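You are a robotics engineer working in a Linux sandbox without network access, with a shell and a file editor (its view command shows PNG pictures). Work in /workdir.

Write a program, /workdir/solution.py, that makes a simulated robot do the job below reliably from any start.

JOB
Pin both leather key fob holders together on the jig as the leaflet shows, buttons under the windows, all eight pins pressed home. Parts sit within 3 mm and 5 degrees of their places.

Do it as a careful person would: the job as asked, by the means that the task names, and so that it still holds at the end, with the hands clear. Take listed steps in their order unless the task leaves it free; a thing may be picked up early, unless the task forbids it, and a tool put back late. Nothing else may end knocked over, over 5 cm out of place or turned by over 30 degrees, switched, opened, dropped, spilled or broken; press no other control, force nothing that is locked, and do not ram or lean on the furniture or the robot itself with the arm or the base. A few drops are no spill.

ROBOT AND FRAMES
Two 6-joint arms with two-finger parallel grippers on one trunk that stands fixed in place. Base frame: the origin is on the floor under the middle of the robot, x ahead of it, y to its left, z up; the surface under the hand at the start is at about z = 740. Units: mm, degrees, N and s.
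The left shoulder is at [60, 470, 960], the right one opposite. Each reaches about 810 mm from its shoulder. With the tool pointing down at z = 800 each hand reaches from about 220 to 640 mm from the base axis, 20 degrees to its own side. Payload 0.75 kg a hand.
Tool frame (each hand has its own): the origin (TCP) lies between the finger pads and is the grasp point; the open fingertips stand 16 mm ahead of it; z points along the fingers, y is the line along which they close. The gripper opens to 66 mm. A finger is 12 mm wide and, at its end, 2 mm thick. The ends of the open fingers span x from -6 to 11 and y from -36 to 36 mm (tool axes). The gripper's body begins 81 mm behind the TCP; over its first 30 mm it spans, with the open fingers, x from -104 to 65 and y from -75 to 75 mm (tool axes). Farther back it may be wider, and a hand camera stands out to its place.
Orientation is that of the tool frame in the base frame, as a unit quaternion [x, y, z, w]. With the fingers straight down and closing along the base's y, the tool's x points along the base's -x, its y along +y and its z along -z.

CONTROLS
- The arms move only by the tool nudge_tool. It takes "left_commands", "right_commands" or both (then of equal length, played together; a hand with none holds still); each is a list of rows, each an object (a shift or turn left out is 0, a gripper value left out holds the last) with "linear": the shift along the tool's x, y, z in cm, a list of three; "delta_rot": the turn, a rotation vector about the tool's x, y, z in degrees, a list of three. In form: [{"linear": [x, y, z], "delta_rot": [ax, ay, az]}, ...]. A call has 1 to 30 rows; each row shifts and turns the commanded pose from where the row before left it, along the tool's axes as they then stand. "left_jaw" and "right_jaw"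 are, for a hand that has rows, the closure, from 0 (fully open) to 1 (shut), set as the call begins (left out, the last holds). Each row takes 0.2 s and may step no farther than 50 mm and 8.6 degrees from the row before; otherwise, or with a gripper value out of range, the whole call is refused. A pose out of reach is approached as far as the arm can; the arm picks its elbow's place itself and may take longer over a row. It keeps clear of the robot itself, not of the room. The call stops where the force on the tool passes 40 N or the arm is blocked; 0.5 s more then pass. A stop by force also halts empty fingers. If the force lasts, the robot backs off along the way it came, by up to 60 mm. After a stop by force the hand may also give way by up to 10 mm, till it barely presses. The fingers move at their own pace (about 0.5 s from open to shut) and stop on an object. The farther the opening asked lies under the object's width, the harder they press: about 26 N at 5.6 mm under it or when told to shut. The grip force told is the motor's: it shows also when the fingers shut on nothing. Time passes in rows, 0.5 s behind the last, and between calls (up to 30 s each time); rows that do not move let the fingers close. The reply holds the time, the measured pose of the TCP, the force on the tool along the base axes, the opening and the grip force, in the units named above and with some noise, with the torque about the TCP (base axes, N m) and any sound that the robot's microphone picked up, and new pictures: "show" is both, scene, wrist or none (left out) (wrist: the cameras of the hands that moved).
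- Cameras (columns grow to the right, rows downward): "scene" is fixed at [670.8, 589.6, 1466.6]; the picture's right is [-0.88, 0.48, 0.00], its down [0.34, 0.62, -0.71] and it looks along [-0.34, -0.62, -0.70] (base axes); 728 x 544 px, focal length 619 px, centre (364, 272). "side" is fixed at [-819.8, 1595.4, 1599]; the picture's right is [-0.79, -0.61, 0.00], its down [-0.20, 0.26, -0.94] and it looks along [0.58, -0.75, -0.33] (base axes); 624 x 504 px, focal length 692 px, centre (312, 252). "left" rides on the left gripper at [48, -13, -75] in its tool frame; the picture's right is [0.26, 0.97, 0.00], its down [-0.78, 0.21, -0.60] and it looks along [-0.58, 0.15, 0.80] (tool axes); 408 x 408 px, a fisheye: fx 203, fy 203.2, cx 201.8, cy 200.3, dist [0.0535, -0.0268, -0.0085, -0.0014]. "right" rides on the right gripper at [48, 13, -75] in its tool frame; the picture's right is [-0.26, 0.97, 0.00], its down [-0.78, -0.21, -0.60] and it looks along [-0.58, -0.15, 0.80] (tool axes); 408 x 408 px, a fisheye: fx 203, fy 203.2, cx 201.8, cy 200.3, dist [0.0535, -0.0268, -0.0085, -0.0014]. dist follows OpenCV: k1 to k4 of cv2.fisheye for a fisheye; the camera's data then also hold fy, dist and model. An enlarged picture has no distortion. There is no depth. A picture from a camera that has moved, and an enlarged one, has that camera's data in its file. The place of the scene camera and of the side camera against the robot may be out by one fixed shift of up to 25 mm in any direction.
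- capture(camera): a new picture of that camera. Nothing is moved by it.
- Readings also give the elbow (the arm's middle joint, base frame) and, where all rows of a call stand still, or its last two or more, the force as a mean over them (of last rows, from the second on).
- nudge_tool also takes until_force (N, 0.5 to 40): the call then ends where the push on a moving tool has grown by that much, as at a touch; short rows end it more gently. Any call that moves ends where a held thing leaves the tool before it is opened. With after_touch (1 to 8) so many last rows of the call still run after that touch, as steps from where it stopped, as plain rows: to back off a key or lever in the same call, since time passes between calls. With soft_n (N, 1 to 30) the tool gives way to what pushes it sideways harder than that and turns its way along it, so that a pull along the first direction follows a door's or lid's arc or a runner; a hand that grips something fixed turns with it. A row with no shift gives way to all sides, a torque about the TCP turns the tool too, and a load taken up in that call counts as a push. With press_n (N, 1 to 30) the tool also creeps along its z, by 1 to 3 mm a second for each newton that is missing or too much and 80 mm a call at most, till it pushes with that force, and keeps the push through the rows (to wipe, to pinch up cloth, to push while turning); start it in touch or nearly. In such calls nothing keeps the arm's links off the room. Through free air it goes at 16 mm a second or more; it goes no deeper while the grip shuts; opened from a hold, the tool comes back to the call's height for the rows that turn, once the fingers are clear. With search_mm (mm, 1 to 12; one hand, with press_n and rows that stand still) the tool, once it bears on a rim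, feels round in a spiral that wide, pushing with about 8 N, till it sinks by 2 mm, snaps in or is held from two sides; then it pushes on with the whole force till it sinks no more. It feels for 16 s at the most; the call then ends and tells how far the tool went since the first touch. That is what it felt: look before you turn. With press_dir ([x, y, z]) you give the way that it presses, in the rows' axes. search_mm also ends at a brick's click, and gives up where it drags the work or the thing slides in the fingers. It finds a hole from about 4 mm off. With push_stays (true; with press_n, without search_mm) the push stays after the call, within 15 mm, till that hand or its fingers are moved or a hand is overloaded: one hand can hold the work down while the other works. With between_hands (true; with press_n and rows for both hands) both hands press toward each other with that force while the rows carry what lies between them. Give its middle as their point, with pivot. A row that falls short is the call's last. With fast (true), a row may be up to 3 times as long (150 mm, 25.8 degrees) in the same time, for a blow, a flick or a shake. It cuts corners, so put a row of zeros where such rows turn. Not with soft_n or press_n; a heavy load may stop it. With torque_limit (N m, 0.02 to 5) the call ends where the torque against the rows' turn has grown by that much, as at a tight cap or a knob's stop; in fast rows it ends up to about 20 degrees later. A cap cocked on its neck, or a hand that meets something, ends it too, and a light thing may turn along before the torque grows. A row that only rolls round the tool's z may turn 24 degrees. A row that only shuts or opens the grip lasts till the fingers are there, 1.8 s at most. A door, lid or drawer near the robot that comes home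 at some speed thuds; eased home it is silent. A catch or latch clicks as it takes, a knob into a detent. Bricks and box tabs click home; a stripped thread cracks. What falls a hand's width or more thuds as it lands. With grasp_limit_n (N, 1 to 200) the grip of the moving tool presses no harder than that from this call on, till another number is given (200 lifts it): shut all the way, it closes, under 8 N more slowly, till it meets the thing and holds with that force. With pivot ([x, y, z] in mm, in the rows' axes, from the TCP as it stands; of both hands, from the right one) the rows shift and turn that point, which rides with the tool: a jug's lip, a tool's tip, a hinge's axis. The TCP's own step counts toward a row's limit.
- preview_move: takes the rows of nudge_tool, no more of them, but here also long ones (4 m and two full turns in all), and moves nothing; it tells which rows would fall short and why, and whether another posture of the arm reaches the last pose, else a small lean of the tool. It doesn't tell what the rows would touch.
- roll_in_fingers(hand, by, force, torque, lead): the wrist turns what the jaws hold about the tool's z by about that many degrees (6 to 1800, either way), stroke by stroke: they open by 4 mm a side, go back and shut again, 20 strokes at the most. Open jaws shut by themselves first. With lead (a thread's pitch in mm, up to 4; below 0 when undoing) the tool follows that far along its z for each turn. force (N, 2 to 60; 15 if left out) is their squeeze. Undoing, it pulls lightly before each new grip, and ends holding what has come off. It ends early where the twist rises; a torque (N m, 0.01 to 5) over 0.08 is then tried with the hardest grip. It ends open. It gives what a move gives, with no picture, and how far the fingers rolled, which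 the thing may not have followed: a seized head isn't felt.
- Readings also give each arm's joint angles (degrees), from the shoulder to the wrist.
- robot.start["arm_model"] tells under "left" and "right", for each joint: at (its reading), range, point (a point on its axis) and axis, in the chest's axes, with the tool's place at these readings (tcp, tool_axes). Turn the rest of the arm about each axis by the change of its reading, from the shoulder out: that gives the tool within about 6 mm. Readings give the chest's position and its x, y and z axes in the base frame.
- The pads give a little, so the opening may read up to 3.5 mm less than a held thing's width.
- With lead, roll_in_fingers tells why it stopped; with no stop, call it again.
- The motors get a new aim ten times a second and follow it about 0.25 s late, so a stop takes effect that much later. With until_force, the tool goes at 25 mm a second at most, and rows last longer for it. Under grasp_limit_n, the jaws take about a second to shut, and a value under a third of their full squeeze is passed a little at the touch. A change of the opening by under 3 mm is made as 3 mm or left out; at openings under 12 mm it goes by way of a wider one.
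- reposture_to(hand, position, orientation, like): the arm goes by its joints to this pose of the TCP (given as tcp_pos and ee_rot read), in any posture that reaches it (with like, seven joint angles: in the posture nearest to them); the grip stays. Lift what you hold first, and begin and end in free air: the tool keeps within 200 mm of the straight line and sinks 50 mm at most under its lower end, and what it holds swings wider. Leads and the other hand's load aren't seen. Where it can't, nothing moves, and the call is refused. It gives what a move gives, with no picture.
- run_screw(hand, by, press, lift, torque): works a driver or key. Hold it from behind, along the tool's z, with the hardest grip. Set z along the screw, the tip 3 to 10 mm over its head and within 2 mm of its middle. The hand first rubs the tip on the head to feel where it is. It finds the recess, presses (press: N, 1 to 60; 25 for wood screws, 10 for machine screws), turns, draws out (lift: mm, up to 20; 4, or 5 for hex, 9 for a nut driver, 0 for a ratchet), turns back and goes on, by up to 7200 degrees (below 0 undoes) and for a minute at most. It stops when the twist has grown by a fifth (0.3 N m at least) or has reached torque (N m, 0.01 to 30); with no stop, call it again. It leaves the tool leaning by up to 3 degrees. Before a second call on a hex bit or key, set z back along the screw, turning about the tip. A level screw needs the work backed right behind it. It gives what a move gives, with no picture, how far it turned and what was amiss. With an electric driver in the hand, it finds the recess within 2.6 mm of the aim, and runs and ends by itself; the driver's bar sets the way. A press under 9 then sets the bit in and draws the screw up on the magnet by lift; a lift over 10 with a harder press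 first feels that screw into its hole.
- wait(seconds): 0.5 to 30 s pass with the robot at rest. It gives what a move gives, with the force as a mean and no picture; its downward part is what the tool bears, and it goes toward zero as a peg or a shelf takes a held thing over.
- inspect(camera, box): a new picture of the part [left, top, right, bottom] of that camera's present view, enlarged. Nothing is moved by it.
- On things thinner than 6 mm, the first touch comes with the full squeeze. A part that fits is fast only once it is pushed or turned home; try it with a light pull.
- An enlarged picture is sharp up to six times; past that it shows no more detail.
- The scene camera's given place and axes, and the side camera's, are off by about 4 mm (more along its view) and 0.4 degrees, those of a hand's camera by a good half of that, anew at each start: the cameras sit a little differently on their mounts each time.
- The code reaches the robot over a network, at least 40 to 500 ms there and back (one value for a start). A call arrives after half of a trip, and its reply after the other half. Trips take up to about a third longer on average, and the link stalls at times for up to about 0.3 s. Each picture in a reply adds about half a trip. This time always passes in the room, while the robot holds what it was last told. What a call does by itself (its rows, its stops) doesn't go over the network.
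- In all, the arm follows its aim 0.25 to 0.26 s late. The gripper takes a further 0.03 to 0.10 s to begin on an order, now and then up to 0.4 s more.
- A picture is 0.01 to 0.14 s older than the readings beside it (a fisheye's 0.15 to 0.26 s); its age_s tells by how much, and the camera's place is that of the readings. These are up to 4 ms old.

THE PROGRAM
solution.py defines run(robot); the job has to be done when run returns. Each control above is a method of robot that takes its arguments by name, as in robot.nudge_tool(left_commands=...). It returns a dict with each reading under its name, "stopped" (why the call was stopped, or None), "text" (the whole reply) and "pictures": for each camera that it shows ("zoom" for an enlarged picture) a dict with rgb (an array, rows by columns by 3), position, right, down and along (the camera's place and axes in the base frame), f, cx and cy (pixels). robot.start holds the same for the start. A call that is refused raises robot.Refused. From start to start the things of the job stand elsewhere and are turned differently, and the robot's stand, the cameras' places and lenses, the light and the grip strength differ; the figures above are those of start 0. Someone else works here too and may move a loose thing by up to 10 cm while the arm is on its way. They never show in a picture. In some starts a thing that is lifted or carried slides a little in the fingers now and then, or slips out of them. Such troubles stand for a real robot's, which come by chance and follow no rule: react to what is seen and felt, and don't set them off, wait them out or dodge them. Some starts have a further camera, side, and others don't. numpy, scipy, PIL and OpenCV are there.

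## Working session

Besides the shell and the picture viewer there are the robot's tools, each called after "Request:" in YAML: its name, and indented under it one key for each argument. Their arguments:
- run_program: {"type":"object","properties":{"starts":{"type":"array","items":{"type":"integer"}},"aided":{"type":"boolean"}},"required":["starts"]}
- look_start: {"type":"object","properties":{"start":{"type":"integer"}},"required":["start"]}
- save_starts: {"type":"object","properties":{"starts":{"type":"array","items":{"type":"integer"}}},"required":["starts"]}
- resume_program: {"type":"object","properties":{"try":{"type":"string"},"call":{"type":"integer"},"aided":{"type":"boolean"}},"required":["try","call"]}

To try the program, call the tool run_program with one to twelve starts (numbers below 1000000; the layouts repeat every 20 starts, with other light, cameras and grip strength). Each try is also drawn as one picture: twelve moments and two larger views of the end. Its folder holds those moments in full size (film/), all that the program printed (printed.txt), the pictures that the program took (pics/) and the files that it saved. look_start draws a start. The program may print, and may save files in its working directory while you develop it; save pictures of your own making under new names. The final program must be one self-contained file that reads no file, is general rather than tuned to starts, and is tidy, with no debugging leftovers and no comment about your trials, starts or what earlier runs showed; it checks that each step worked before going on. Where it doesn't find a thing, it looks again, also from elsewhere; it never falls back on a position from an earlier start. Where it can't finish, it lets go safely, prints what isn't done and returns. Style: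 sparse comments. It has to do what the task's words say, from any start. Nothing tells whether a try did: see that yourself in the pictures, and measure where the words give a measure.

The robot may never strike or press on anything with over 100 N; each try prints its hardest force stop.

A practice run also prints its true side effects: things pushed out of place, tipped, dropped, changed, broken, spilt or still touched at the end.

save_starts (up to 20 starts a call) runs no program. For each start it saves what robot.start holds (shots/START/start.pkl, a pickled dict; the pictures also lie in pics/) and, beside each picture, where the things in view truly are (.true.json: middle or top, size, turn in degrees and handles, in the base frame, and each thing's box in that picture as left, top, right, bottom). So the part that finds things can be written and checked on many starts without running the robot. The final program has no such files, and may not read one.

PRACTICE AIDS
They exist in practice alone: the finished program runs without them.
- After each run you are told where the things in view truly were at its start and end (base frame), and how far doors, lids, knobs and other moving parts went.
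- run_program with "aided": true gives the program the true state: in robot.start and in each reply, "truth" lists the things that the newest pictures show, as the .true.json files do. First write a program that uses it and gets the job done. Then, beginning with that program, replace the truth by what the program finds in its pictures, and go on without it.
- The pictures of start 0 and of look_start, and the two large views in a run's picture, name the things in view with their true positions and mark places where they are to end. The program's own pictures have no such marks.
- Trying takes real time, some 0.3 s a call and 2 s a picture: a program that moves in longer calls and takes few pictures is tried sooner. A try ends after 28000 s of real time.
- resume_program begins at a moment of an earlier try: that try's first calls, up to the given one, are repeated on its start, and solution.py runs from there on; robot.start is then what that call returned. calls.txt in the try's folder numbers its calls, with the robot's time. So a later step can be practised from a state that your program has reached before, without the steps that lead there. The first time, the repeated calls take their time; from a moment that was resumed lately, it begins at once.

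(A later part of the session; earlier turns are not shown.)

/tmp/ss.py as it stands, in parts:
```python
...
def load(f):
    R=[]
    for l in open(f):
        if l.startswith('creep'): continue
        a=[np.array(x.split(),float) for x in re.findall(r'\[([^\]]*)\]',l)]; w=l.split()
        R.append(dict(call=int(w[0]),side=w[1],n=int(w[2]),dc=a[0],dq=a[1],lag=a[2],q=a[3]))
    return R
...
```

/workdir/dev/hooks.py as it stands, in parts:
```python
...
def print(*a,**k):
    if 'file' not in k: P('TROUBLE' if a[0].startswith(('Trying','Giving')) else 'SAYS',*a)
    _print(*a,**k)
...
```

View /tmp/a.png

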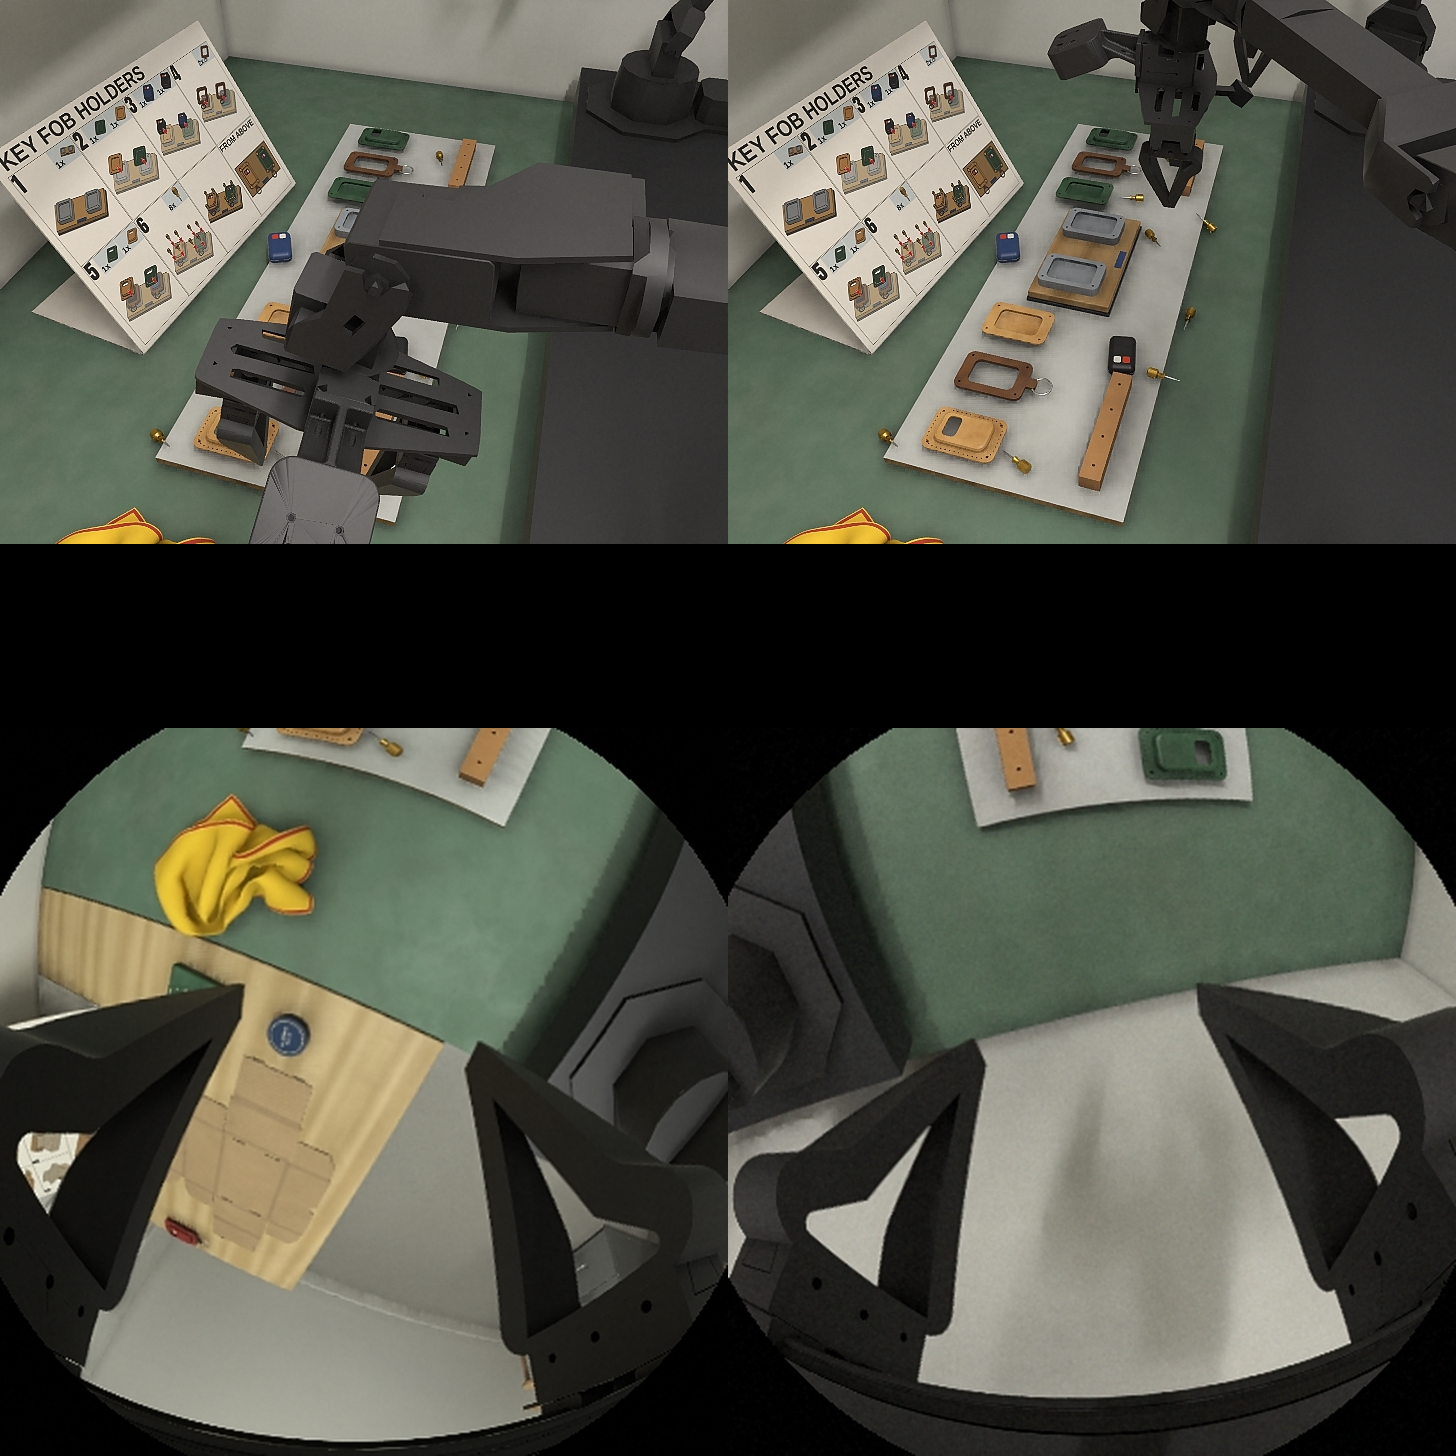

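```bash
cd /workdir; for s in 6 9; do echo == $s; grep -E 'PICK|STOP|LAY|INSERT|RESULT|PRESS|DRAG|WAYOUT|TROUBLE|FAIL|!!' runs/036_start$s/dbg.txt | cut -c1-170; done
```

```text
== 6
[54] PICK right brass pin at [ -27.6 -148.1  758.1] head 125 pitch 0.0 head -55 tilt 15 camz 0.3 yz -0.0 w 12.2 open 23.0 cost 17.81 last False
[58] TROUBLE Trying again: the brass pin has shifted.
[60] PICK right brass pin at [ -27.4 -148.3  758.3] head 124 pitch 0.1 head 124 tilt 15 camz 0.3 yz 0.0 w 7.7 open 18.5 cost 18.83 last False
[77] STOP brass pin [-135.  -79.  758.] head 117 tilt 15 camz 0.3 yz 0.0
[87] PICK left tan plain shell at [ 35. 155. 765.] rot [0. 0. 0.] head -0 tilt 25 camz 0.4 yz 0.0 w 58.0 open 66.0 cost 2.59 last True
[103] LAY tan plain shell head -2 tilt 25 camz 0.4 yz 0.0
[130] RESULT tan plain shell [ 0.18  0.48 -0.26  0.76  0.18  0.29] 0.91/535 o032_result.jpg
[130] PICK right green plain shell at [  35. -155.  765.] rot [0. 0. 0.] head -0 tilt 25 camz 0.4 yz 0.0 w 58.0 open 66.0 cost 2.0 last True
[153] LAY green plain shell head 0 tilt 26 camz 0.4 yz -0.0
[185] RESULT green plain shell [ 0.57  0.09 -0.29 -0.24  0.1  -0.02] 0.89/510 o037_result.jpg
[185] PICK left black remote at [-116.8  114.9  760.9] rot [ -0.5  -0.4 109. ] head 107 tilt 15 camz 0.3 yz 0.0 w 35.0 open 49.0 cost 2.81 last True
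[206] LAY black remote head -2 tilt 15 camz 0.3 yz 0.0
[242] RESULT black remote [-0.3   0.45 -0.52  0.31  0.21  0.01] 0.98/355 o042_result.jpg
[242] PICK left blue remote at [114.4  49.5 760.5] rot [ 0.4  0.4 50.2] head -40 tilt 34 camz -0.6 yz -0.0 w 58.0 open 66.0 cost 27.89 last False
[249] TROUBLE Trying again: the left hand was held up.
[251] PICK left blue remote at [115.3  50.2 761.3] rot [ 0.4 -0.  50.6] head -39 tilt 35 camz -0.6 yz 0.0 w 58.0 open 66.0 cost 30.28 last False
[272] STOP blue remote [-134.  121.  761.] head 0 tilt 35 camz -0.6 yz 0.0
[282] PICK right blue remote at [-135.1  122.8  760.9] rot [-0.3 -1.1 89.6] head 88 tilt 31 camz 0.5 yz 0.0 w 35.0 open 49.0 cost 0.73 last True
[303] LAY blue remote head -3 tilt 30 camz 0.5 yz 0.0
[331] RESULT blue remote [ 0.75  0.48 -0.05 -1.33 -0.   -0.2 ] 0.96/338 o051_result.jpg
[331] PICK left brown welt at [ 35. 243. 759.] rot [0. 0. 0.] head -0 tilt 25 camz 0.4 yz 0.0 w 58.0 open 66.0 cost 2.45 last True
[360] LAY brown welt head -0 tilt 25 camz 0.4 yz -0.0
[389] RESULT brown welt [ 0.39 -0.11 -0.14  0.52 -0.33  0.27] 0.93/484 o056_result.jpg
[389] PICK right brown welt at [  35. -243.  759.] rot [0. 0. 0.] head -0 tilt 20 camz 0.3 yz 0.0 w 58.0 open 66.0 cost 2.24 last True
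[409] LAY brown welt head 1 tilt 21 camz 0.4 yz -0.0
[436] RESULT brown welt [ 0.56 -0.29 -0.15 -0.01 -0.28 -0.08] 0.83/425 o061_result.jpg
[436] PICK left tan window shell at [ 35. 331. 759.] rot [0. 0. 0.] head -0 tilt 20 camz 0.3 yz 0.0 w 41.5 open 50.0 cost 3.15 last True
[453] LAY tan window shell head -2 tilt 20 camz 0.3 yz 0.0
[472] RESULT tan window shell [ 0.48  1.83  0.31  0.5  -0.53 -0.3 ] 0.85/396 o066_result.jpg
[472] TROUBLE Trying again: the tan window shell does not sit right.
[474] PICK left tan window shell at [ -8.5  57.8 793. ] rot [ 0.5 -0.5 -0.3] head -0 tilt 56 camz 0.8 yz -0.0 w 41.5 open 50.0 cost 4.09 last True
[493] LAY tan window shell head -0 tilt 55 camz 0.8 yz 0.0
[527] RESULT tan window shell [ 0.44  1.13 -0.32  0.03 -0.13 -0.02] 0.79/415 o071_result.jpg
[527] PICK right green window shell at [  35. -331.  759.] rot [0. 0. 0.] head -0 tilt 5 camz -0.1 yz 0.0 w 41.5 open 50.0 cost 1.25 last True
[552] LAY green window shell head 2 tilt 5 camz -0.1 yz 0.0
[574] RESULT green window shell [-0.66 -0.29 -0.13 -0.04  0.1  -0.41] 0.93/440 o076_result.jpg
[574] PICK left brass pin at [-122.2  -23.2  758.1] head -39 pitch 0.1 head -40 tilt 30 camz -0.5 yz -0.0 w 12.2 open 23.0 cost 0.3 last True
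[593] INSERT (1, 36.5, 21.5) 0 head -71 tilt 59 camz 0.9 yz 0.0
[618] RESULT pin [0.21 0.16 4.88] lean 0.77 0.52/45 o081_pin.jpg
[618] PICK right brass pin at [-135.8  -81.9  758.1] head 119 pitch -0.4 head 118 tilt 30 camz -0.5 yz -0.0 w 12.2 open 23.0 cost 0.13 last True
[637] INSERT (-1, 36.5, 21.5) 0 head 10 tilt 60 camz 0.9 yz 0.0
[674] RESULT pin [-0.01 -0.91  5.64] lean 0.7 0.80/70 o086_pin.jpg
[674] PICK right brass pin at [ -81.4 -256.8  758.1] head 107 pitch 0.0 head 107 tilt 30 camz -0.5 yz -0.0 w 12.2 open 23.0 cost 0.55 last True
[692] INSERT (1, 36.5, -21.5) 0 head 10 tilt 60 camz 0.9 yz 0.0
[699] TROUBLE Trying again: the right hand was held up.
[701] INSERT (1, 36.5, -21.5) 1 head 90 tilt 59 camz 0.9 yz 0.0
[733] RESULT pin [ 0.31 -0.23  4.92] lean 0.46 0.72/62 o092_pin.jpg
[733] PICK left brass pin at [-78.1 350.3 758.1] head -129 pitch 0.1 head -129 tilt 30 camz -0.5 yz -0.0 w 12.2 open 23.0 cost 6.83 last True
[763] INSERT (-1, 36.5, -21.5) 0 head -30 tilt 60 camz 0.9 yz -0.0
[769] TROUBLE Trying again: the left hand was held up.
[771] INSERT (-1, 36.5, -21.5) 1 head -31 tilt 60 camz 0.9 yz 0.0
[802] RESULT pin [-0.16  0.09  6.  ] lean 0.44 0.90/82 o098_pin.jpg
[802] PICK left brass pin at [-25.1 336.2 759.1] head 173 pitch 12.6 head 173 tilt 43 camz -0.7 yz -0.0 w 12.2 open 23.0 cost 5.06 last True
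[807] TROUBLE Trying again: the brass pin has shifted.
[809] PICK left brass pin at [-24.  338.8 758.8] head 171 pitch -1.0 head 153 tilt 30 camz -0.5 yz -0.2 w 12.2 open 23.0 cost 10.76 last True
[828] INSERT (1, -36.5, 21.5) 0 head -100 tilt 60 camz 0.9 yz 0.0
[859] RESULT pin [-0.1   0.15  3.87] lean 0.28 0.65/58 o104_pin.jpg
[859] PICK right brass pin at [-159.5   43.1  759. ] head 64 pitch 10.1 head 76 tilt 41 camz -0.6 yz 0.2 w 12.2 open 17.0 cost 12.3 last True
[881] TROUBLE Trying again: the right hand was held up.
[883] PICK right brass pin at [-159.3   41.3  759.1] head 69 pitch -0.3 head 69 tilt 30 camz -0.5 yz -0.0 w 12.2 open 23.0 cost 8.06 last True
[910] INSERT (-1, -36.5, 21.5) 0 head 21 tilt 59 camz 0.9 yz 0.0
[951] RESULT pin [-0.7  -0.04  5.2 ] lean 0.71 0.90/78 o111_pin.jpg
[951] PICK left brass pin at [-142.8  195.7  758.1] head -162 pitch -0.2 head 18 tilt 0 camz 0.0 yz 0.0 w 12.2 open 23.0 cost 15.01 last False
[970] STOP brass pin [-135.   81.  758.] head 140 tilt 0 camz 0.0 yz -0.0
[986] PICK left brass pin at [-134.4   79.8  758.1] head -119 pitch -0.2 head -120 tilt 30 camz -0.5 yz -0.0 w 12.2 open 23.0 cost 0.13 last True
[1006] INSERT (1, -36.5, -21.5) 0 head -20 tilt 61 camz 0.9 yz 0.0
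[1051] RESULT pin [-0.63 -0.06  5.31] lean 1.63 0.67/58 o120_pin.jpg
[1051] DRAG ['brass pin at [ 124.3 -331.8  746. ] head -94 pitch 0.1']
[1074] DRAGGED ['brass pin at [ 128.4 -332.5  745.7] head -93 pitch -0.4'] right head -18 tilt 9 camz 0.2 yz 0.0
[1074] DRAG ['brass pin at [ 128.4 -332.5  745.7] head -93 pitch -0.4']
[1091] DRAGGED ['brass pin at [ 134.7 -332.7  745.3] head -94 pitch -0.7'] right head -20 tilt 9 camz 0.2 yz 0.0
[1091] PICK right brass pin at [ 134.7 -332.7  745.3] head -94 pitch -0.7 head 85 tilt 16 camz 0.3 yz 0.0 w 7.7 open 18.5 cost 22.01 last False
[1110] STOP brass pin [-135.  -79.  758.] head -61 tilt 15 camz 0.3 yz -0.0
[1121] PICK right brass pin at [-134.7  -82.5  758.1] head 119 pitch -0.6 head 118 tilt 29 camz -0.5 yz -0.0 w 12.2 open 23.0 cost 0.13 last True
[1141] INSERT (-1, -36.5, -21.5) 0 head 20 tilt 61 camz 0.9 yz 0.0
[1174] RESULT pin [-0.63 -0.45  5.06] lean 1.0 0.84/72 o132_pin.jpg
[1174] PRESS (-1, -36.5, -21.5)
[1186]   !! None ['heard: snap']
[1188] PRESS (-1, -36.5, 21.5)
[1201]   !! None ['heard: snap']
[1203] PRESS (-1, 36.5, -21.5)
[1218]   !! None ['heard: snap']
[1220] PRESS (-1, 36.5, 21.5)
[1245]   !! None ['heard: snap']
[1248] PRESS (1, -36.5, -21.5)
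[1265]   !! None ['heard: snap']
[1268] PRESS (1, -36.5, 21.5)
[1282]   !! None ['heard: snap']
[1284] PRESS (1, 36.5, -21.5)
[1299]   !! None ['heard: snap']
[1302] PRESS (1, 36.5, 21.5)
[1318]   !! None ['heard: snap']
== 9
[108] PICK left tan plain shell at [ 35. 155. 765.] rot [0. 0. 0.] head -0 tilt 40 camz 0.6 yz 0.0 w 58.0 open 66.0 cost 5.14 last True
[129] LAY tan plain shell head -0 tilt 40 camz 0.6 yz 0.0
[170] RESULT tan plain shell [-0.61  0.91 -0.02  0.59  0.5  -0.14] 0.79/449 o032_result.jpg
[170] PICK right green plain shell at [  35. -155.  765.] rot [0. 0. 0.] head -0 tilt 20 camz 0.3 yz 0.0 w 58.0 open 66.0 cost 2.2 last True
[188] LAY green plain shell head 2 tilt 21 camz 0.4 yz -0.0
[206] RESULT green plain shell [ 0.63 -0.36 -0.04 -0.24 -0.11  0.04] 0.96/540 o037_result.jpg
[206] PICK left black remote at [-118.9  145.9  760.7] rot [   0.3   -0.6 -126.2] head -126 tilt 40 camz 0.6 yz -0.0 w 35.0 open 49.0 cost 2.99 last True
[227] LAY black remote head 1 tilt 40 camz 0.6 yz -0.0
[252] RESULT black remote [-0.3   0.03 -0.73  0.08 -0.03  0.47] 0.91/324 o042_result.jpg
[252] PICK right blue remote at [-117.8 -171.6  760.8] rot [-0.  -0.2 41.9] head -137 tilt 5 camz 0.1 yz -0.0 w 35.0 open 49.0 cost 0.84 last True
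[270] LAY blue remote head -174 tilt 4 camz 0.1 yz -0.0
[289] RESULT blue remote [-0.37  0.32  0.65  0.13 -0.47  0.5 ] 0.98/355 o047_result.jpg
[289] PICK left brown welt at [ 35. 243. 759.] rot [0. 0. 0.] head -0 tilt 40 camz 0.6 yz 0.0 w 58.0 open 66.0 cost 4.78 last True
[308] LAY brown welt head -1 tilt 41 camz 0.7 yz 0.0
[350] RESULT brown welt [ 0.89  0.62 -0.12  0.27  0.16  0.13] 0.74/394 o052_result.jpg
[350] PICK right brown welt at [  35. -243.  759.] rot [0. 0. 0.] head -0 tilt 15 camz 0.3 yz 0.0 w 58.0 open 66.0 cost 2.68 last True
[371] LAY brown welt head -0 tilt 14 camz 0.2 yz -0.0
[404] RESULT brown welt [ 0.61  0.28  0.15  0.12 -0.1   0.23] 0.77/382 o057_result.jpg
[404] PICK left tan window shell at [ 35. 331. 759.] rot [0. 0. 0.] head -0 tilt 40 camz 0.6 yz 0.0 w 41.5 open 50.0 cost 5.65 last True
[427] LAY tan window shell head -0 tilt 41 camz 0.7 yz 0.0
[446] RESULT tan window shell [ 0.12  2.56  0.24  0.26 -0.49 -0.1 ] 0.80/404 o062_result.jpg
[446] TROUBLE Trying again: the tan window shell does not sit right.
[448] PICK right tan window shell at [ -8.9  58.6 792.9] rot [ 0.3 -0.5 -0.1] head 0 tilt 25 camz 0.4 yz -0.0 w 41.5 open 50.0 cost 2.26 last True
[467] LAY tan window shell head -0 tilt 25 camz 0.4 yz 0.0
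[487] RESULT tan window shell [ 0.78 -0.28  0.15 -0.43 -0.66  0.34] 0.84/419 o067_result.jpg
[487] PICK right green window shell at [  35. -331.  759.] rot [0. 0. 0.] head -0 tilt 5 camz -0.1 yz 0.0 w 41.5 open 50.0 cost 1.2 last True
[507] LAY green window shell head 6 tilt 5 camz -0.1 yz 0.0
[527] RESULT green window shell [-0.44 -0.38  0.03  0.17  0.29  0.19] 0.91/440 o072_result.jpg
[527] PICK right brass pin at [  98.7 -198.8  758. ] head 89 pitch 0.0 head 89 tilt 30 camz -0.5 yz -0.0 w 12.2 open 23.0 cost 0.3 last True
[548] INSERT (1, 36.5, 21.5) 0 head 20 tilt 60 camz 0.9 yz -0.0
[567] TROUBLE Trying again: the pin was held up 2 mm into its hole.
[569] INSERT (1, 36.5, 21.5) 1 head 19 tilt 59 camz 0.9 yz 0.0
[596] RESULT pin [-0.24 -0.05  6.57] lean 0.51 0.92/80 o079_pin.jpg
[596] PICK right brass pin at [ 106.7 -363.7  758.1] head 20 pitch -0.0 head 20 tilt 30 camz -0.5 yz -0.0 w 12.2 open 23.0 cost 2.43 last True
[603] TROUBLE Trying again: the right hand was held up.
[605] PICK right brass pin at [ -53.  -163.5  758.1] head 43 pitch 0.1 head 43 tilt 38 camz -0.6 yz -0.0 w 12.2 open 23.0 cost 5.62 last True
[609] TROUBLE Trying again: the brass pin has shifted.
[611] PICK right brass pin at [ 106.2 -362.1  758.3] head 21 pitch -0.6 head 21 tilt 29 camz -0.5 yz -0.0 w 12.2 open 23.0 cost 6.12 last True
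[629] INSERT (-1, 36.5, 21.5) 0 head -0 tilt 58 camz 0.9 yz -0.0
[648] TROUBLE Trying again: the pin was held up 1 mm into its hole.
[650] INSERT (-1, 36.5, 21.5) 1 head 69 tilt 58 camz 0.8 yz 0.0
[681] TROUBLE Trying again: the pin was held up 2 mm into its hole.
[683] INSERT (-1, 36.5, 21.5) 2 head 109 tilt 58 camz 0.8 yz 0.0
[704] TROUBLE Trying again: the pin was held up 2 mm into its hole.
[706] INSERT (-1, 36.5, 21.5) 3 head -1 tilt 58 camz 0.9 yz 0.0
[732] TROUBLE Trying again: the pin was held up 2 mm into its hole.
[734] STOP brass pin [-135.    0.  758.] head -29 tilt 32 camz -0.5 yz 0.0
[756] RESULT green window shell [ 1.57  1.19  0.22  0.11 -0.58 -0.35] 0.90/420 o092_result.jpg
[756] PICK right green window shell at [ -7.4 -54.8 792.9] rot [ 0.1 -0.6 -0.4] head -0 tilt 26 camz 0.4 yz -0.0 w 41.5 open 50.0 cost 15.17 last False
[773] STOP green window shell [-135. -120.  752.] head 91 tilt 25 camz 0.4 yz -0.0
[789] RESULT blue remote [1.06 0.7  0.63 0.16 0.11 0.5 ] 0.85/303 o096_result.jpg
[789] PICK right green window shell at [-135.9 -119.7  752. ] rot [ 0.5 -0.4 90.2] head 91 tilt 6 camz -0.1 yz 0.0 w 41.5 open 50.0 cost 1.22 last True
[804] LAY green window shell head 1 tilt 5 camz -0.1 yz 0.0
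[832] RESULT green window shell [0.3  0.32 0.25 0.11 0.16 0.01] 0.88/430 o101_result.jpg
[832] PICK right brass pin at [-134.     0.8  758.1] head -30 pitch 0.3 head -30 tilt 38 camz -0.6 yz -0.0 w 12.2 open 23.0 cost 3.54 last True
[860] INSERT (-1, 36.5, 21.5) 4 head -40 tilt 51 camz 0.8 yz -0.0
[889] RESULT pin [-0.39 -0.09  5.99] lean 0.91 0.87/77 o106_pin.jpg
[889] PICK left brass pin at [114.7 396.2 747.9] head -94 pitch 21.1 head -94 tilt 51 camz -0.8 yz -0.0 w 12.2 open 23.0 cost 4.48 last True
[907]     REGFAIL left [0. 0. 0. 0. 0. 0.] 0.65/35 o108_reg.jpg
[919] INSERT (1, 36.5, -21.5) 0 head -20 tilt 59 camz 0.9 yz -0.0
[952] RESULT pin [-0.07  0.36  5.28] lean 0.6 0.90/80 o112_pin.jpg
[952] PICK right brass pin at [ -90.2 -235.1  758.1] head -109 pitch -0.0 head -109 tilt 45 camz -0.7 yz -0.0 w 12.2 open 17.0 cost 7.56 last True
[971] INSERT (-1, 36.5, -21.5) 0 head -0 tilt 45 camz 0.7 yz 0.0
[1001] RESULT pin [-0.44 -0.43  6.84] lean 0.77 0.86/74 o117_pin.jpg
[1001] PICK left brass pin at [-154.2  209.1  758.1] head 106 pitch -0.1 head 106 tilt 30 camz -0.5 yz -0.0 w 12.2 open 17.0 cost 7.37 last True
[1007] TROUBLE Trying again: the brass pin has shifted.
[1009] PICK right brass pin at [-152.9  209.9  757.9] head 105 pitch -0.5 head 105 tilt 37 camz -0.6 yz -0.0 w 12.2 open 17.0 cost 9.35 last True
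[1015] TROUBLE Trying again: the brass pin has shifted.
[1017] PICK right brass pin at [-152.6  210.2  758.1] head 106 pitch -0.4 head 89 tilt 31 camz -0.5 yz -0.2 w 12.2 open 17.0 cost 14.5 last True
[1064] INSERT (1, -36.5, 21.5) 0 head 10 tilt 61 camz 0.9 yz -0.0
[1091] RESULT pin [-0.46  0.13  5.93] lean 1.0 0.86/75 o124_pin.jpg
[1091] PICK right brass pin at [ -51.9 -164.8  758.1] head 39 pitch -0.0 head 56 tilt 31 camz -0.5 yz 0.2 w 12.2 open 17.0 cost 14.76 last True
[1119] INSERT (-1, -36.5, 21.5) 0 head 0 tilt 59 camz 0.9 yz 0.0
[1162] RESULT pin [-0.06  0.18  6.99] lean 0.08 0.92/81 o129_pin.jpg
[1162] PICK left brass pin at [-83.4 211.5 758.1] head 49 pitch 0.1 head -132 tilt 15 camz 0.3 yz -0.0 w 12.2 open 23.0 cost 16.07 last False
[1180] STOP brass pin [-135.   80.  758.] head -87 tilt 15 camz 0.3 yz -0.0
[1193] PICK right brass pin at [-133.8   80.8  758.1] head 91 pitch 3.8 head 90 tilt 34 camz -0.6 yz -0.0 w 12.2 open 23.0 cost 0.29 last True
[1213] INSERT (1, -36.5, -21.5) 0 head 20 tilt 56 camz 0.8 yz 0.0
[1243] RESULT pin [-0.71 -0.44  6.7 ] lean 1.34 0.81/71 o137_pin.jpg
[1243] DRAG ['brass pin at [-145.8  328.4  758. ] head 72 pitch 0.0']
[1285] DRAGGED ['brass pin at [-146.9  329.6  757.9] head 72 pitch 0.2'] left head 163 tilt 10 camz 0.2 yz 0.0
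[1285] PICK left brass pin at [-146.9  329.6  757.9] head 72 pitch 0.2 head 59 tilt 39 camz -0.6 yz -0.2 w 12.2 open 17.0 cost 16.92 last True
[1290] TROUBLE Trying again: the brass pin has shifted.
[1292] PICK left brass pin at [-147.4  329.3  758. ] head 71 pitch -0.2 head 48 tilt 24 camz 0.4 yz 0.2 w 12.2 open 17.0 cost 21.79 last False
[1336] STOP brass pin [-135.  160.  758.] head 59 tilt 22 camz 0.4 yz 0.0
[1346] PICK right brass pin at [-134.8  160.8  758.1] head 59 pitch 1.0 head 59 tilt 31 camz -0.5 yz -0.0 w 12.2 open 23.0 cost 0.72 last True
[1366] INSERT (-1, -36.5, -21.5) 0 head 21 tilt 58 camz 0.9 yz -0.0
[1395] RESULT pin [-0.38 -0.74  7.22] lean 0.98 0.95/84 o149_pin.jpg
[1395] PRESS (-1, -36.5, -21.5)
[1418]   !! None ['heard: snap']
[1421] PRESS (-1, -36.5, 21.5)
[1434]   !! None ['heard: snap']
[1436] PRESS (-1, 36.5, -21.5)
[1449]   !! None ['heard: snap']
[1452] PRESS (-1, 36.5, 21.5)
[1466]   !! None ['heard: snap']
[1468] PRESS (1, -36.5, -21.5)
[1482]   !! None ['heard: snap']
[1484] PRESS (1, -36.5, 21.5)
[1497]   !! None ['heard: snap']
[1499] PRESS (1, 36.5, -21.5)
[1508] TROUBLE Trying again: the right hand was held up.
[1510] PRESS (1, 36.5, -21.5)
[1526]   !! None ['heard: snap']
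[1528] PRESS (1, 36.5, 21.5)
[1545]   !! None ['heard: snap']
```

```bash
cd /workdir; for f in shots/*/pics/000_scene.json runs/0*/pics/000_scene.json; do python -c "
import json,sys; d=json.load(open('$f')); print('$f'.split('/')[1], d['position'], d['f'])"; done | awk '!s[$2$3]++' | sort -V
```

```text
0 [670.8, 589.6, 1466.6] 619.3
1 [650.6, 954.0, 1568.2] 747.3
2 [198.5, 648.8, 1479.2] 630.3
3 [-6.6, 310.5, 1608.4] 612.0
4 [271.2, 637.0, 1427.4] 592.9
5 [258.0, 671.4, 1440.8] 674.6
6 [401.6, 718.6, 1414.0] 639.8
7 [705.4, 627.2, 1350.3] 633.3
8 [300.8, 990.4, 1625.2] 747.3
008_start21 [594.7, 982.7, 1546.1] 747.3
9 [421.4, 1106.4, 2118.1] 747.3
10 [409.7, 625.7, 1486.9] 572.2
010_start22 [538.6, 483.5, 1649.7] 666.0
11 [445.7, 1008.7, 1577.1] 747.3
12 [541.4, 422.6, 1589.4] 597.4
13 [333.0, -468.1, 1743.3] 490.3
14 [858.1, 549.6, 1423.5] 535.2
15 [-141.4, 398.6, 1349.4] 747.3
16 [292.2, 496.3, 1540.7] 573.7
17 [293.2, 755.8, 1360.3] 639.1
18 [705.0, 631.2, 1396.2] 598.2
19 [169.2, 797.3, 1380.6] 618.9
```

```bash
cd /workdir; show(){ awk -v a=$2 -v b=$3 '{n=substr($1,2,length($1)-2)+0; if(n>=a&&n<=b)print}' runs/036_start$1/dbg.txt | cut -c1-190; }; show 9 527 860
```

```text
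[527]     sharp [-0.24 -0.26  0.03 -0.04  0.02 -0.11] 0.77/183
[527] RESULT green window shell [-0.44 -0.38  0.03  0.17  0.29  0.19] 0.91/440 o072_result.jpg
[527] PICK right brass pin at [  98.7 -198.8  758. ] head 89 pitch 0.0 head 89 tilt 30 camz -0.5 yz -0.0 w 12.2 open 23.0 cost 0.3 last True
[530]     reg right [ 0.17 -0.06  0.83  0.   -0.05 -0.03] 0.92/108 
[531]     spy [ 2.27 -0.2  -0.11 -0.04  0.    0.47] ['0.79/118'] o073_spy.jpg
[535]     sink () [-2.18 -1.1  13.91] -> [0.3  0.14 0.69] 4 calls
[537]     reg right [ 0.2   0.03  0.22 -0.02 -0.03 -0.07] 0.96/100 
[538]     spy [-0.05 -0.    0.18  0.11 -0.    0.05] ['0.79/117'] o074_spy.jpg
[538]    steered [ 0.59 13.46] [ 0.06  0.34 -0.54]
[543]     sink (0,) [ 0.53  0.17 13.16] -> [0.97 0.39 0.87] 5 calls
[546]     home_in [0.97 0.39 1.17] -> [0.88 0.57 0.68] 3 calls True
[547]     jaws 0 10.4 30.2
[548] INSERT (1, 36.5, 21.5) 0 head 20 tilt 60 camz 0.9 yz -0.0
[552]     reg right [-0.2   0.53 -0.31  0.02  0.08  0.12] 0.81/185 
[553]     hold [ 0.18 -0.1  -0.79  0.37  0.39  0.46] 0.88/94 gap 10.4 
[553]     sharp [0.26 0.21 0.18 0.05 0.05 0.04] 0.97/74
[553]     track [ 0.18  0.11  0.    0.    0.   -0.23] off [ 0.96 -0.17  0.15 -0.43 -0.66  0.11] 0.77/84 o075_track.jpg
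[557]     sink () [ 0.23  4.26 18.41] -> [ 0.18 -0.35 -0.14] 4 calls
[559]     reg right [ 0.02  0.02 -0.14 -0.04 -0.01  0.01] 0.86/199 
[560]     hold [ 0.19  0.11 -0.5   0.36  0.32  0.14] 0.79/89 gap 10.4 
[560]     sharp [0.15 0.15 0.19 0.03 0.02 0.03] 0.95/56
[560]     track [-0.19  0.08 -0.   -0.    0.   -0.14] off [ 0.78 -0.09  0.15 -0.43 -0.66 -0.03] 0.75/80 o076_track.jpg
[560]    steered [ 0.43 17.54] [ 1.02 -0.4   0.91]
[561]       push 0.0 [-0.05 -0.58  1.5 ] dF [-0. -0.  0.]
[562]       push 0.0 [-0.01 -0.63 -0.52] dF [-1. -1.  1.]
[562]   PUSHED -0.52
[563]       push 0.0 [ 0.58 -1.03 11.81] dF [-1. -2.  3.]
[564]       push 1.5 [ 1.22 -0.09 11.81] dF [0. 0. 3.]
[565]       push 3.23 [ 1.43 -0.01 11.8 ] dF [1. 1. 4.]
[566]       push 5.21 [ 1.54  0.14 11.77] dF [1. 0. 7.]
[567]       push 0 [ 1.4   0.02 11.8 ] dF [ 0. -1.  3.]
[567]   PUSHED 11.77
[567] TROUBLE Trying again: the pin was held up 2 mm into its hole.
[569] INSERT (1, 36.5, 21.5) 1 head 19 tilt 59 camz 0.9 yz 0.0
[572]     reg right [-0.    0.07 -0.12 -0.03 -0.01  0.01] 0.85/185 
[573]     hold [ 0.12  0.05 -0.28  0.13  0.28 -0.21] 0.83/91 gap 10.4 
[573]     sharp [0.23 0.07 0.21 0.04 0.01 0.  ] 0.93/56
[573]     track [ 0.12 -0.34  0.   -0.   -0.   -0.84] off [ 0.9  -0.43  0.15 -0.43 -0.66 -0.87] 0.83/91 o077_track.jpg
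[575]     sink () [-1.12 -2.03 10.1 ] -> [ 0.02 -0.56  0.63] 2 calls
[577]     reg right [-0.14  0.12 -0.07 -0.02  0.01  0.03] 0.88/206 
[578]     hold [ 0.03 -0.   -0.01  0.16  0.08 -0.06] 0.74/81 gap 10.4 
[578]     sharp [ 0.14  0.17  0.26  0.04 -0.01  0.02] 0.96/51
[578]     track [-0.03  0.01 -0.   -0.    0.   -0.06] off [ 0.87 -0.42  0.15 -0.43 -0.66 -0.93] 0.79/85 o078_track.jpg
[578]    steered [ 0.19 18.44] [-0.67  0.24  0.56]
[579]       push 0.0 [0.31 0.7  5.25] dF [ 0.  1. -0.]
[580]       push 1.5 [0.28 0.81 2.49] dF [ 2.  3. -1.]
[581]       push 1.5 [-0.06  0.56 -0.54] dF [ 2.  3. -0.]
[581]   PUSHED -0.54
[583]       push 0.0 [-0.4  -0.05 10.41] dF [-3. -1.  2.]
[584]       push 0.0 [-0.15  0.25 10.32] dF [-2. -2.  3.]
[585]       push 1.5 [0.66 0.8  9.9 ] dF [-0.  1.  3.]
[586]       push 3.23 [0.63 0.73 9.56] dF [1. 3. 4.]
[587]       push 5.21 [0.85 0.6  8.81] dF [1. 3. 6.]
[588]       push 7.49 [0.51 0.43 4.32] dF [4. 5. 4.]
[589]       push 7.49 [0.43 0.38 2.16] dF [1. 3. 9.]
[590]       push 7.49 [0.54 0.38 1.89] dF [ 0.  2. 10.]
[591]       push 0 [0.72 0.37 1.92] dF [-4. -3.  3.]
[591]   PUSHED 1.89
[592]     jaws 23.0 23.4 0.1
[595]     reg right [ 0.05 -0.37 -0.39 -0.01  0.07 -0.05] 0.64/225 
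[596] RESULT pin [-0.24 -0.05  6.57] lean 0.51 0.92/80 o079_pin.jpg
[596] PICK right brass pin at [ 106.7 -363.7  758.1] head 20 pitch -0.0 head 20 tilt 30 camz -0.5 yz -0.0 w 12.2 open 23.0 cost 2.43 last True
[600]     reg right [-0.25  0.36  0.2   0.11  0.01 -0.05] 0.98/102 
[601]     spy [-0.48  1.58  0.24 -0.21  0.56  0.83] ['0.79/115'] o080_spy.jpg
[603] TROUBLE Trying again: the right hand was held up.
[605] PICK right brass pin at [ -53.  -163.5  758.1] head 43 pitch 0.1 head 43 tilt 38 camz -0.6 yz -0.0 w 12.2 open 23.0 cost 5.62 last True
[608]     reg right [-0.18 -0.32 -0.06 -0.03  0.09 -0.07] 0.62/113 
[609]     spy [ 1.13 -1.31  0.04 -0.04  0.05 -3.8 ] ['0.79/111'] o081_spy.jpg
[609] TROUBLE Trying again: the brass pin has shifted.
[611] PICK right brass pin at [ 106.2 -362.1  758.3] head 21 pitch -0.6 head 21 tilt 29 camz -0.5 yz -0.0 w 12.2 open 23.0 cost 6.12 last True
[614]     reg right [-0.01  0.01  0.33  0.12 -0.03 -0.16] 0.98/106 
[615]     spy [-0.31 -0.06  0.23 -0.22  0.57 -0.13] ['0.83/123'] o082_spy.jpg
[621]     sink () [ 0.18  0.64 18.95] -> [-0.2   0.89 -0.16] 6 calls
[623]     reg right [-0.08  0.32  0.02  0.   -0.01  0.05] 0.96/93 
[624]     spy [-0.22 -0.03  0.31 -0.02  0.05 -0.05] ['0.82/120'] o083_spy.jpg
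[624]    steered [ 1.15 12.24] [ 0.87 -1.49  0.02]
[627]     sink (0,) [-0.19  1.14 11.94] -> [-0.53  1.08 -0.47] 3 calls
[627]     home_in [-0.53  1.08 -0.17] -> [-0.53  1.08 -0.17] 0 calls True
[628]     jaws 0 10.4 29.6
[629] INSERT (-1, 36.5, 21.5) 0 head -0 tilt 58 camz 0.9 yz -0.0
[633]     reg right [ 0.1  -0.49 -0.12 -0.04  0.02 -0.04] 0.87/180 
[634]     hold [-0.12  0.05 -0.16  0.39 -0.05  0.42] 0.85/88 gap 10.4 
[634]     sharp [ 0.06  0.01  0.21 -0.01 -0.04 -0.  ] 1.00/57
[634]     track [ 0.55  0.05  0.    0.    0.   -3.91] off [ 0.11 -0.33  0.03  0.18  0.28 -3.72] 0.86/67 o084_track.jpg
[637]     sink () [-0.54  5.44 16.1 ] -> [-0.13 -0.77  0.76] 3 calls
[639]     reg right [-0.09 -0.07 -0.06 -0.    0.03 -0.  ] 0.89/209 
[640]     hold [ 0.1   0.05 -0.22  0.18  0.24  0.06] 0.66/69 gap 10.4 
[640]     sharp [ 0.04  0.01  0.18 -0.   -0.04 -0.  ] 1.00/32
[640]     track [ 0.09 -0.06  0.    0.    0.   -0.05] off [ 0.2  -0.39  0.03  0.18  0.28 -3.77] 0.82/98 o085_track.jpg
[640]    steered [ 0.58 18.37] [ 1.93 -0.24 -0.22]
[641]       push 0.0 [-0.46 -0.48  3.55] dF [-1. -1.  0.]
[642]       push 0.0 [-0.62 -0.55  0.59] dF [-1. -1.  0.]
[642]   PUSHED 0.59
[644]       push 0.0 [ 1.4  -0.98 12.55] dF [-0.  0.  2.]
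[645]       push 1.5 [ 2.1   0.03 12.58] dF [2. 3. 3.]
[646]       push 3.23 [ 2.   -0.07 12.53] dF [3. 3. 5.]
[647]       push 5.21 [ 2.06 -0.07 12.53] dF [2. 4. 6.]
[648]       push 0 [ 1.67 -0.11 12.51] dF [-0.  0.  1.]
[648]   PUSHED 12.53
[648] TROUBLE Trying again: the pin was held up 1 mm into its hole.
[650] INSERT (-1, 36.5, 21.5) 1 head 69 tilt 58 camz 0.8 yz 0.0
[655]     reg right [-0.23 -0.17  0.13  0.01  0.06 -0.01] 0.69/313 
[656]     hold [ 0.03  0.02 -0.17 -0.06  0.08 -0.39] 0.57/59 gap 10.4 
[656]     sharp [0. 0. 0. 0. 0. 0.] 0.47/25
[656]     track [ 0.28  0.89  0.   -0.   -0.    1.23] off [ 0.48  0.5   0.03  0.17  0.29 -2.54] 0.72/74 o086_track.jpg
[659]     sink () [-0.95 -1.09 13.83] -> [ 0.04 -1.15 -0.28] 3 calls
[664]     sink () [ 1.48 -0.83 12.44] -> [-0.02 -0.95 -0.2 ] 4 calls
[670]     sink () [ 0.43 -1.43 11.4 ] -> [-0.01  0.24  0.64] 5 calls
[672]     reg right [ 0.04 -0.09 -0.06 -0.06 -0.   -0.02] 0.71/329 
[673]     hold [0.   0.02 0.   0.14 0.07 0.19] 0.59/59 gap 10.4 
[673]     sharp [-0.01 -0.14 -0.17 -0.03 -0.    0.  ] 0.68/53
[673]     track [ 0.05 -0.45  0.   -0.   -0.    0.33] off [ 0.53  0.05  0.03  0.17  0.29 -2.21] 0.74/65 o087_track.jpg
[673]    steered [ 0.31 17.77] [-0.15 -0.07 -0.11]
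[674]       push 0.0 [0.09 0.05 2.67] dF [ 0.  0. -0.]
[675]       push 0.0 [0.21 0.01 0.57] dF [0. 1. 0.]
[675]   PUSHED 0.57
[677]       push 0.0 [ 0.56 -0.25 12.3 ] dF [-1. -0.  2.]
[678]       push 1.5 [ 0.85  0.21 12.24] dF [-2. -2.  5.]
[679]       push 3.23 [ 1.68  0.71 12.22] dF [-0. -1.  5.]
[680]       push 5.21 [ 1.74  0.86 12.2 ] dF [-0.  0.  7.]
[681]       push 0 [ 1.65  0.82 12.25] dF [-2. -1.  4.]
[681]   PUSHED 12.2
[681] TROUBLE Trying again: the pin was held up 2 mm into its hole.
[683] INSERT (-1, 36.5, 21.5) 2 head 109 tilt 58 camz 0.8 yz 0.0
[686]     reg right [-0.12 -0.03 -0.02 -0.01  0.    0.05] 0.72/377 
[687]     hold [ 0.03  0.03  0.09 -0.04 -0.26  0.37] 0.52/55 gap 10.4 
[687]     sharp [ 0.04 -0.15 -0.07 -0.02 -0.02 -0.  ] 0.49/105
[687]     track [ 0.99  1.21 -0.   -0.    0.    0.1 ] off [ 1.52  1.26  0.03  0.17  0.29 -2.11] 0.58/61 o088_track.jpg
[693]     sink () [-2.38 -0.1  12.18] -> [0.63 0.23 0.63] 6 calls
[695]     reg right [-0.14  0.01  0.19 -0.01  0.04  0.03] 0.77/429 
[696]     hold [ 0.05 -0.02 -0.12 -0.16 -0.11 -0.3 ] 0.49/53 gap 10.4 
[696]     sharp [-0.1  -0.19 -0.23 -0.04  0.02 -0.  ] 0.75/107
[696]     track [-0.2   0.36 -0.   -0.   -0.   -0.51] off [ 1.32  1.62  0.03  0.17  0.29 -2.62] 0.74/82 o089_track.jpg
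[696]    steered [ 0.79 17.82] [-0.43 -0.34 -0.12]
[697]       push 0.0 [ 0.49 -0.5   2.79] dF [-1. -1. -0.]
[698]       push 0.0 [ 0.8  -0.41  0.41] dF [-0. -0. -0.]
[698]   PUSHED 0.41
[700]       push 0.0 [ 1.65  0.45 12.22] dF [ 0. -1.  1.]
[701]       push 1.5 [ 1.77  0.52 12.2 ] dF [-0. -1.  4.]
[702]       push 3.23 [ 1.77  0.65 12.13] dF [-0. -1.  5.]
[703]       push 5.21 [ 1.8   0.62 12.18] dF [ 2. -0.  6.]
[704]       push 0 [ 1.7   0.65 12.2 ] dF [-4. -2.  3.]
[704]   PUSHED 12.18
[704] TROUBLE Trying again: the pin was held up 2 mm into its hole.
[706] INSERT (-1, 36.5, 21.5) 3 head -1 tilt 58 camz 0.9 yz 0.0
[711]     reg right [-0.09  0.08 -0.14  0.02  0.02 -0.  ] 0.91/184 
[712]     hold [-0.09 -0.01  0.07  0.05 -0.03 -0.01] 0.79/85 gap 10.4 
[712]     sharp [ 0.14 -0.03  0.12  0.   -0.01  0.  ] 1.00/48
[712]     track [ 0.67 -0.05 -0.    0.    0.    0.61] off [ 1.99  1.57  0.03  0.17  0.29 -2.01] 0.86/89 o090_track.jpg
[714]     sink () [-2.63  0.33 14.01] -> [-2.24 -2.17 -1.4 ] 2 calls
[718]     sink () [-0.84 -0.15 10.59] -> [-0.38  0.31  0.58] 3 calls
[720]     reg right [ 0.16 -0.14 -0.09 -0.05 -0.01  0.02] 0.91/194 
[721]     hold [ 0.04  0.01 -0.07  0.03  0.07  0.03] 0.69/75 gap 10.4 
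[721]     sharp [ 0.14 -0.03  0.18  0.   -0.02 -0.  ] 1.00/35
[721]     track [-0.06 -0.15  0.    0.    0.   -0.05] off [ 1.93  1.42  0.03  0.17  0.29 -2.06] 0.85/98 o091_track.jpg
[721]    steered [ 0.42 18.26] [-0.16 -0.04  0.31]
[722]       push 0.0 [0.54 0.55 4.05] dF [ 1.  1. -0.]
[723]       push 0.0 [0.44 0.82 2.65] dF [ 1.  1. -0.]
[724]       push 0.0 [0.54 0.77 1.15] dF [ 1.  1. -0.]
[725]       push 0.0 [0.8  1.12 1.37] dF [1. 1. 0.]
[726]       push 1.5 [1.33 1.42 0.31] dF [1. 2. 0.]
[726]   PUSHED 0.31
[728]       push 0.0 [ 1.86  0.43 12.69] dF [-1.  0. -0.]
[729]       push 1.5 [ 2.17  0.96 12.71] dF [-1.  0.  0.]
[730]       push 3.23 [ 2.46  1.42 12.37] dF [-2. -0.  2.]
[731]       push 5.21 [ 2.47  1.56 12.33] dF [-1.  0.  4.]
[732]       push 0 [ 2.2   1.5  12.33] dF [-2. -1.  1.]
[732]   PUSHED 12.33
[732] TROUBLE Trying again: the pin was held up 2 mm into its hole.
[734] STOP brass pin [-135.    0.  758.] head -29 tilt 32 camz -0.5 yz 0.0
[738]     reg right [-0.27 -0.64 -0.22 -0.16  0.04 -0.04] 0.61/130 
[739]     hold [-0.01  0.   -0.02 -0.05 -0.17 -0.12] 0.83/81 gap 10.4 
[744]     sink () [0.98 0.09 9.78] -> [0.84 0.83 0.77] 5 calls
[749]     sink (0,) [0.84 0.83 5.17] -> [0.98 0.83 1.07] 5 calls
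[750]     jaws 23.0 22.6 0.1
[751]   hover right [-40. -56. 930.]
[755]     reg right [-0.07 -0.39 -0.13 -0.04  0.01 -0.05] 0.77/407 
[756]     sharp [ 0.04 -0.06 -0.07 -0.02  0.    0.01] 0.98/93
[756] RESULT green window shell [ 1.57  1.19  0.22  0.11 -0.58 -0.35] 0.90/420 o092_result.jpg
[756] PICK right green window shell at [ -7.4 -54.8 792.9] rot [ 0.1 -0.6 -0.4] head -0 tilt 26 camz 0.4 yz -0.0 w 41.5 open 50.0 cost 15.17 last False
[759]     reg right [-0.08 -0.43 -0.01 -0.03  0.03 -0.06] 0.78/363 
[760]     spy [ 0.24 -0.07  0.06  0.01  0.12 -0.08] ['0.96/450'] o093_spy.jpg
[765]     sink () [-1.62  0.46 14.12] -> [0.57 0.94 0.54] 5 calls
[767]     reg right [ 0.04 -0.07 -0.01  0.03 -0.01 -0.02] 0.73/349 
[768]     spy [ 0.05 -0.06 -0.03 -0.03  0.   -0.08] ['0.94/454'] o094_spy.jpg
[768]    steered [ 1.01 10.39] [ 0.45 -0.17  0.13]
[771]     sink (0,) [ 0.38  0.92 10.09] -> [ 0.03 -0.1   0.3 ] 3 calls
[771]     home_in [ 0.03 -0.1   0.6 ] -> [ 0.03 -0.1   0.6 ] 0 calls True
[772]     jaws 0 40.6 29.9
[773] STOP green window shell [-135. -120.  752.] head 91 tilt 25 camz 0.4 yz -0.0
[777]     reg right [-0.36 -0.55 -0.8  -0.13  0.06  0.05] 0.69/254 
[778]     hold [ 0.55 -0.06  4.    0.34  0.4  -0.24] 0.77/269 gap 40.3 o095_hold.jpg
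[780]     sink () [0.9  2.5  5.56] -> [-0.93  0.29  0.06] 2 calls
[782]     sink (0,) [-0.93  0.29  4.46] -> [-0.92  0.35 -0.15] 2 calls
[783]     jaws 50.0 50.2 0.1
[784]   hover right [-40. -56. 930.]
[788]     reg right [ 0.1  -0.52 -0.02 -0.04 -0.01 -0.06] 0.82/566 
[789]     sharp [ 0.05  0.02  0.06 -0.01 -0.02  0.03] 0.95/58
[789] RESULT blue remote [1.06 0.7  0.63 0.16 0.11 0.5 ] 0.85/303 o096_result.jpg
[789] PICK right green window shell at [-135.9 -119.7  752. ] rot [ 0.5 -0.4 90.2] head 91 tilt 6 camz -0.1 yz 0.0 w 41.5 open 50.0 cost 1.22 last True
[792]     reg right [-0.19 -0.41 -0.27 -0.09  0.05  0.01] 0.64/190 
[793]     spy [ 0.    0.77  0.3  -0.39 -0.03  0.1 ] ['0.75/366'] o097_spy.jpg
[796]     sink () [-0.23 -1.31 13.43] -> [-1.08 -1.02 -0.48] 3 calls
[798]     reg right [ 0.01 -0.03 -0.2  -0.02 -0.01  0.02] 0.64/154 
[799]     spy [-0.05 -0.23  0.15 -0.09  0.02  0.04] ['0.84/382'] o098_spy.jpg
[799]    steered [1.32 9.23] [ 0.3   0.22 -0.35]
[801]     sink (0,) [-0.99 -0.77  8.93] -> [-0.78 -0.43  0.43] 2 calls
[802]     home_in [-0.78 -0.43  0.73] -> [-0.67 -0.43  0.53] 1 calls True
[803]     jaws 0 40.6 29.5
[804] LAY green window shell head 1 tilt 5 camz -0.1 yz 0.0
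[807]     reg right [ 0.08 -0.2   0.19 -0.06 -0.02  0.06] 0.64/296 
[808]     hold [-0.19 -0.08 -0.01 -0.04  0.16  0.02] 0.84/345 gap 40.6 o099_hold.jpg
[808]     sharp [-0.35  0.06  0.04 -0.01  0.05 -0.02] 0.54/182
[813]     sink () [ 0.78  0.55 13.74] -> [ 0.34  0.28 -0.15] 5 calls
[815]     reg right [ 0.06  0.12  0.01  0.03 -0.01  0.02] 0.60/270 
[816]     hold [ 0.02 -0.02 -0.05 -0.03  0.06  0.08] 0.92/379 gap 40.6 o100_hold.jpg
[816]     sharp [-0.32  0.05 -0.05 -0.01  0.04 -0.03] 0.55/173
[816]    steered [0.41 8.62] [ 0.33 -0.13 -0.11]
[817]       push 0.0 [0.31 0.77 6.43] dF [1. 1. 1.]
[818]       push 0.0 [-0.05  0.43  3.43] dF [0. 1. 1.]
[819]       push 0.0 [0.49 1.08 1.63] dF [1. 1. 1.]
[820]       push 0.0 [ 0.42  1.12 -0.17] dF [0. 1. 1.]
[820]   PUSHED -0.17
[824]     sink () [ 1.08 -0.43 12.73] -> [-0.3  -0.42 -0.38] 3 calls
[825]       push 0.0 [0.23 0.1  4.73] dF [-0. -0. -0.]
[826]       push 0.0 [0.73 0.52 1.84] dF [ 0. -0. -0.]
[827]       push 0.0 [ 0.23  0.44 -0.67] dF [ 0. -0.  1.]
[827]   PUSHED -0.67
[828]     jaws 50.0 50.4 0.0
[831]     reg right [ 0.3  -0.05 -0.02 -0.01 -0.06  0.01] 0.69/356 
[832]     sharp [-0.26 -0.04  0.11 -0.01  0.05 -0.03] 0.70/154
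[832] RESULT green window shell [0.3  0.32 0.25 0.11 0.16 0.01] 0.88/430 o101_result.jpg
[832] PICK right brass pin at [-134.     0.8  758.1] head -30 pitch 0.3 head -30 tilt 38 camz -0.6 yz -0.0 w 12.2 open 23.0 cost 3.54 last True
[835]     reg right [-0.38 -0.26 -0.24 -0.16  0.02  0.06] 0.63/217 
[836]     spy [ 0.98 -1.    0.18  0.2   0.35  0.17] ['0.87/122'] o102_spy.jpg
[840]     sink () [-0.85  2.43 13.37] -> [ 0.31 -1.08 -0.22] 4 calls
[842]     reg right [-0.13 -0.04 -0.   -0.03 -0.   -0.02] 0.64/182 
[843]     spy [-0.16  0.05  0.16 -0.03 -0.05  0.09] ['0.79/111'] o103_spy.jpg
[843]    steered [ 1.28 21.43] [-0.54 -0.39  0.01]
[848]     sink (0,) [ 0.38 -1.22 21.13] -> [ 0.83 -0.13  0.79] 5 calls
[858]     home_in [ 0.83 -0.13  1.09] -> [0.95 0.18 0.94] 10 calls False
[859]     jaws 0 10.4 30.0
[860] INSERT (-1, 36.5, 21.5) 4 head -40 tilt 51 camz 0.8 yz -0.0
```

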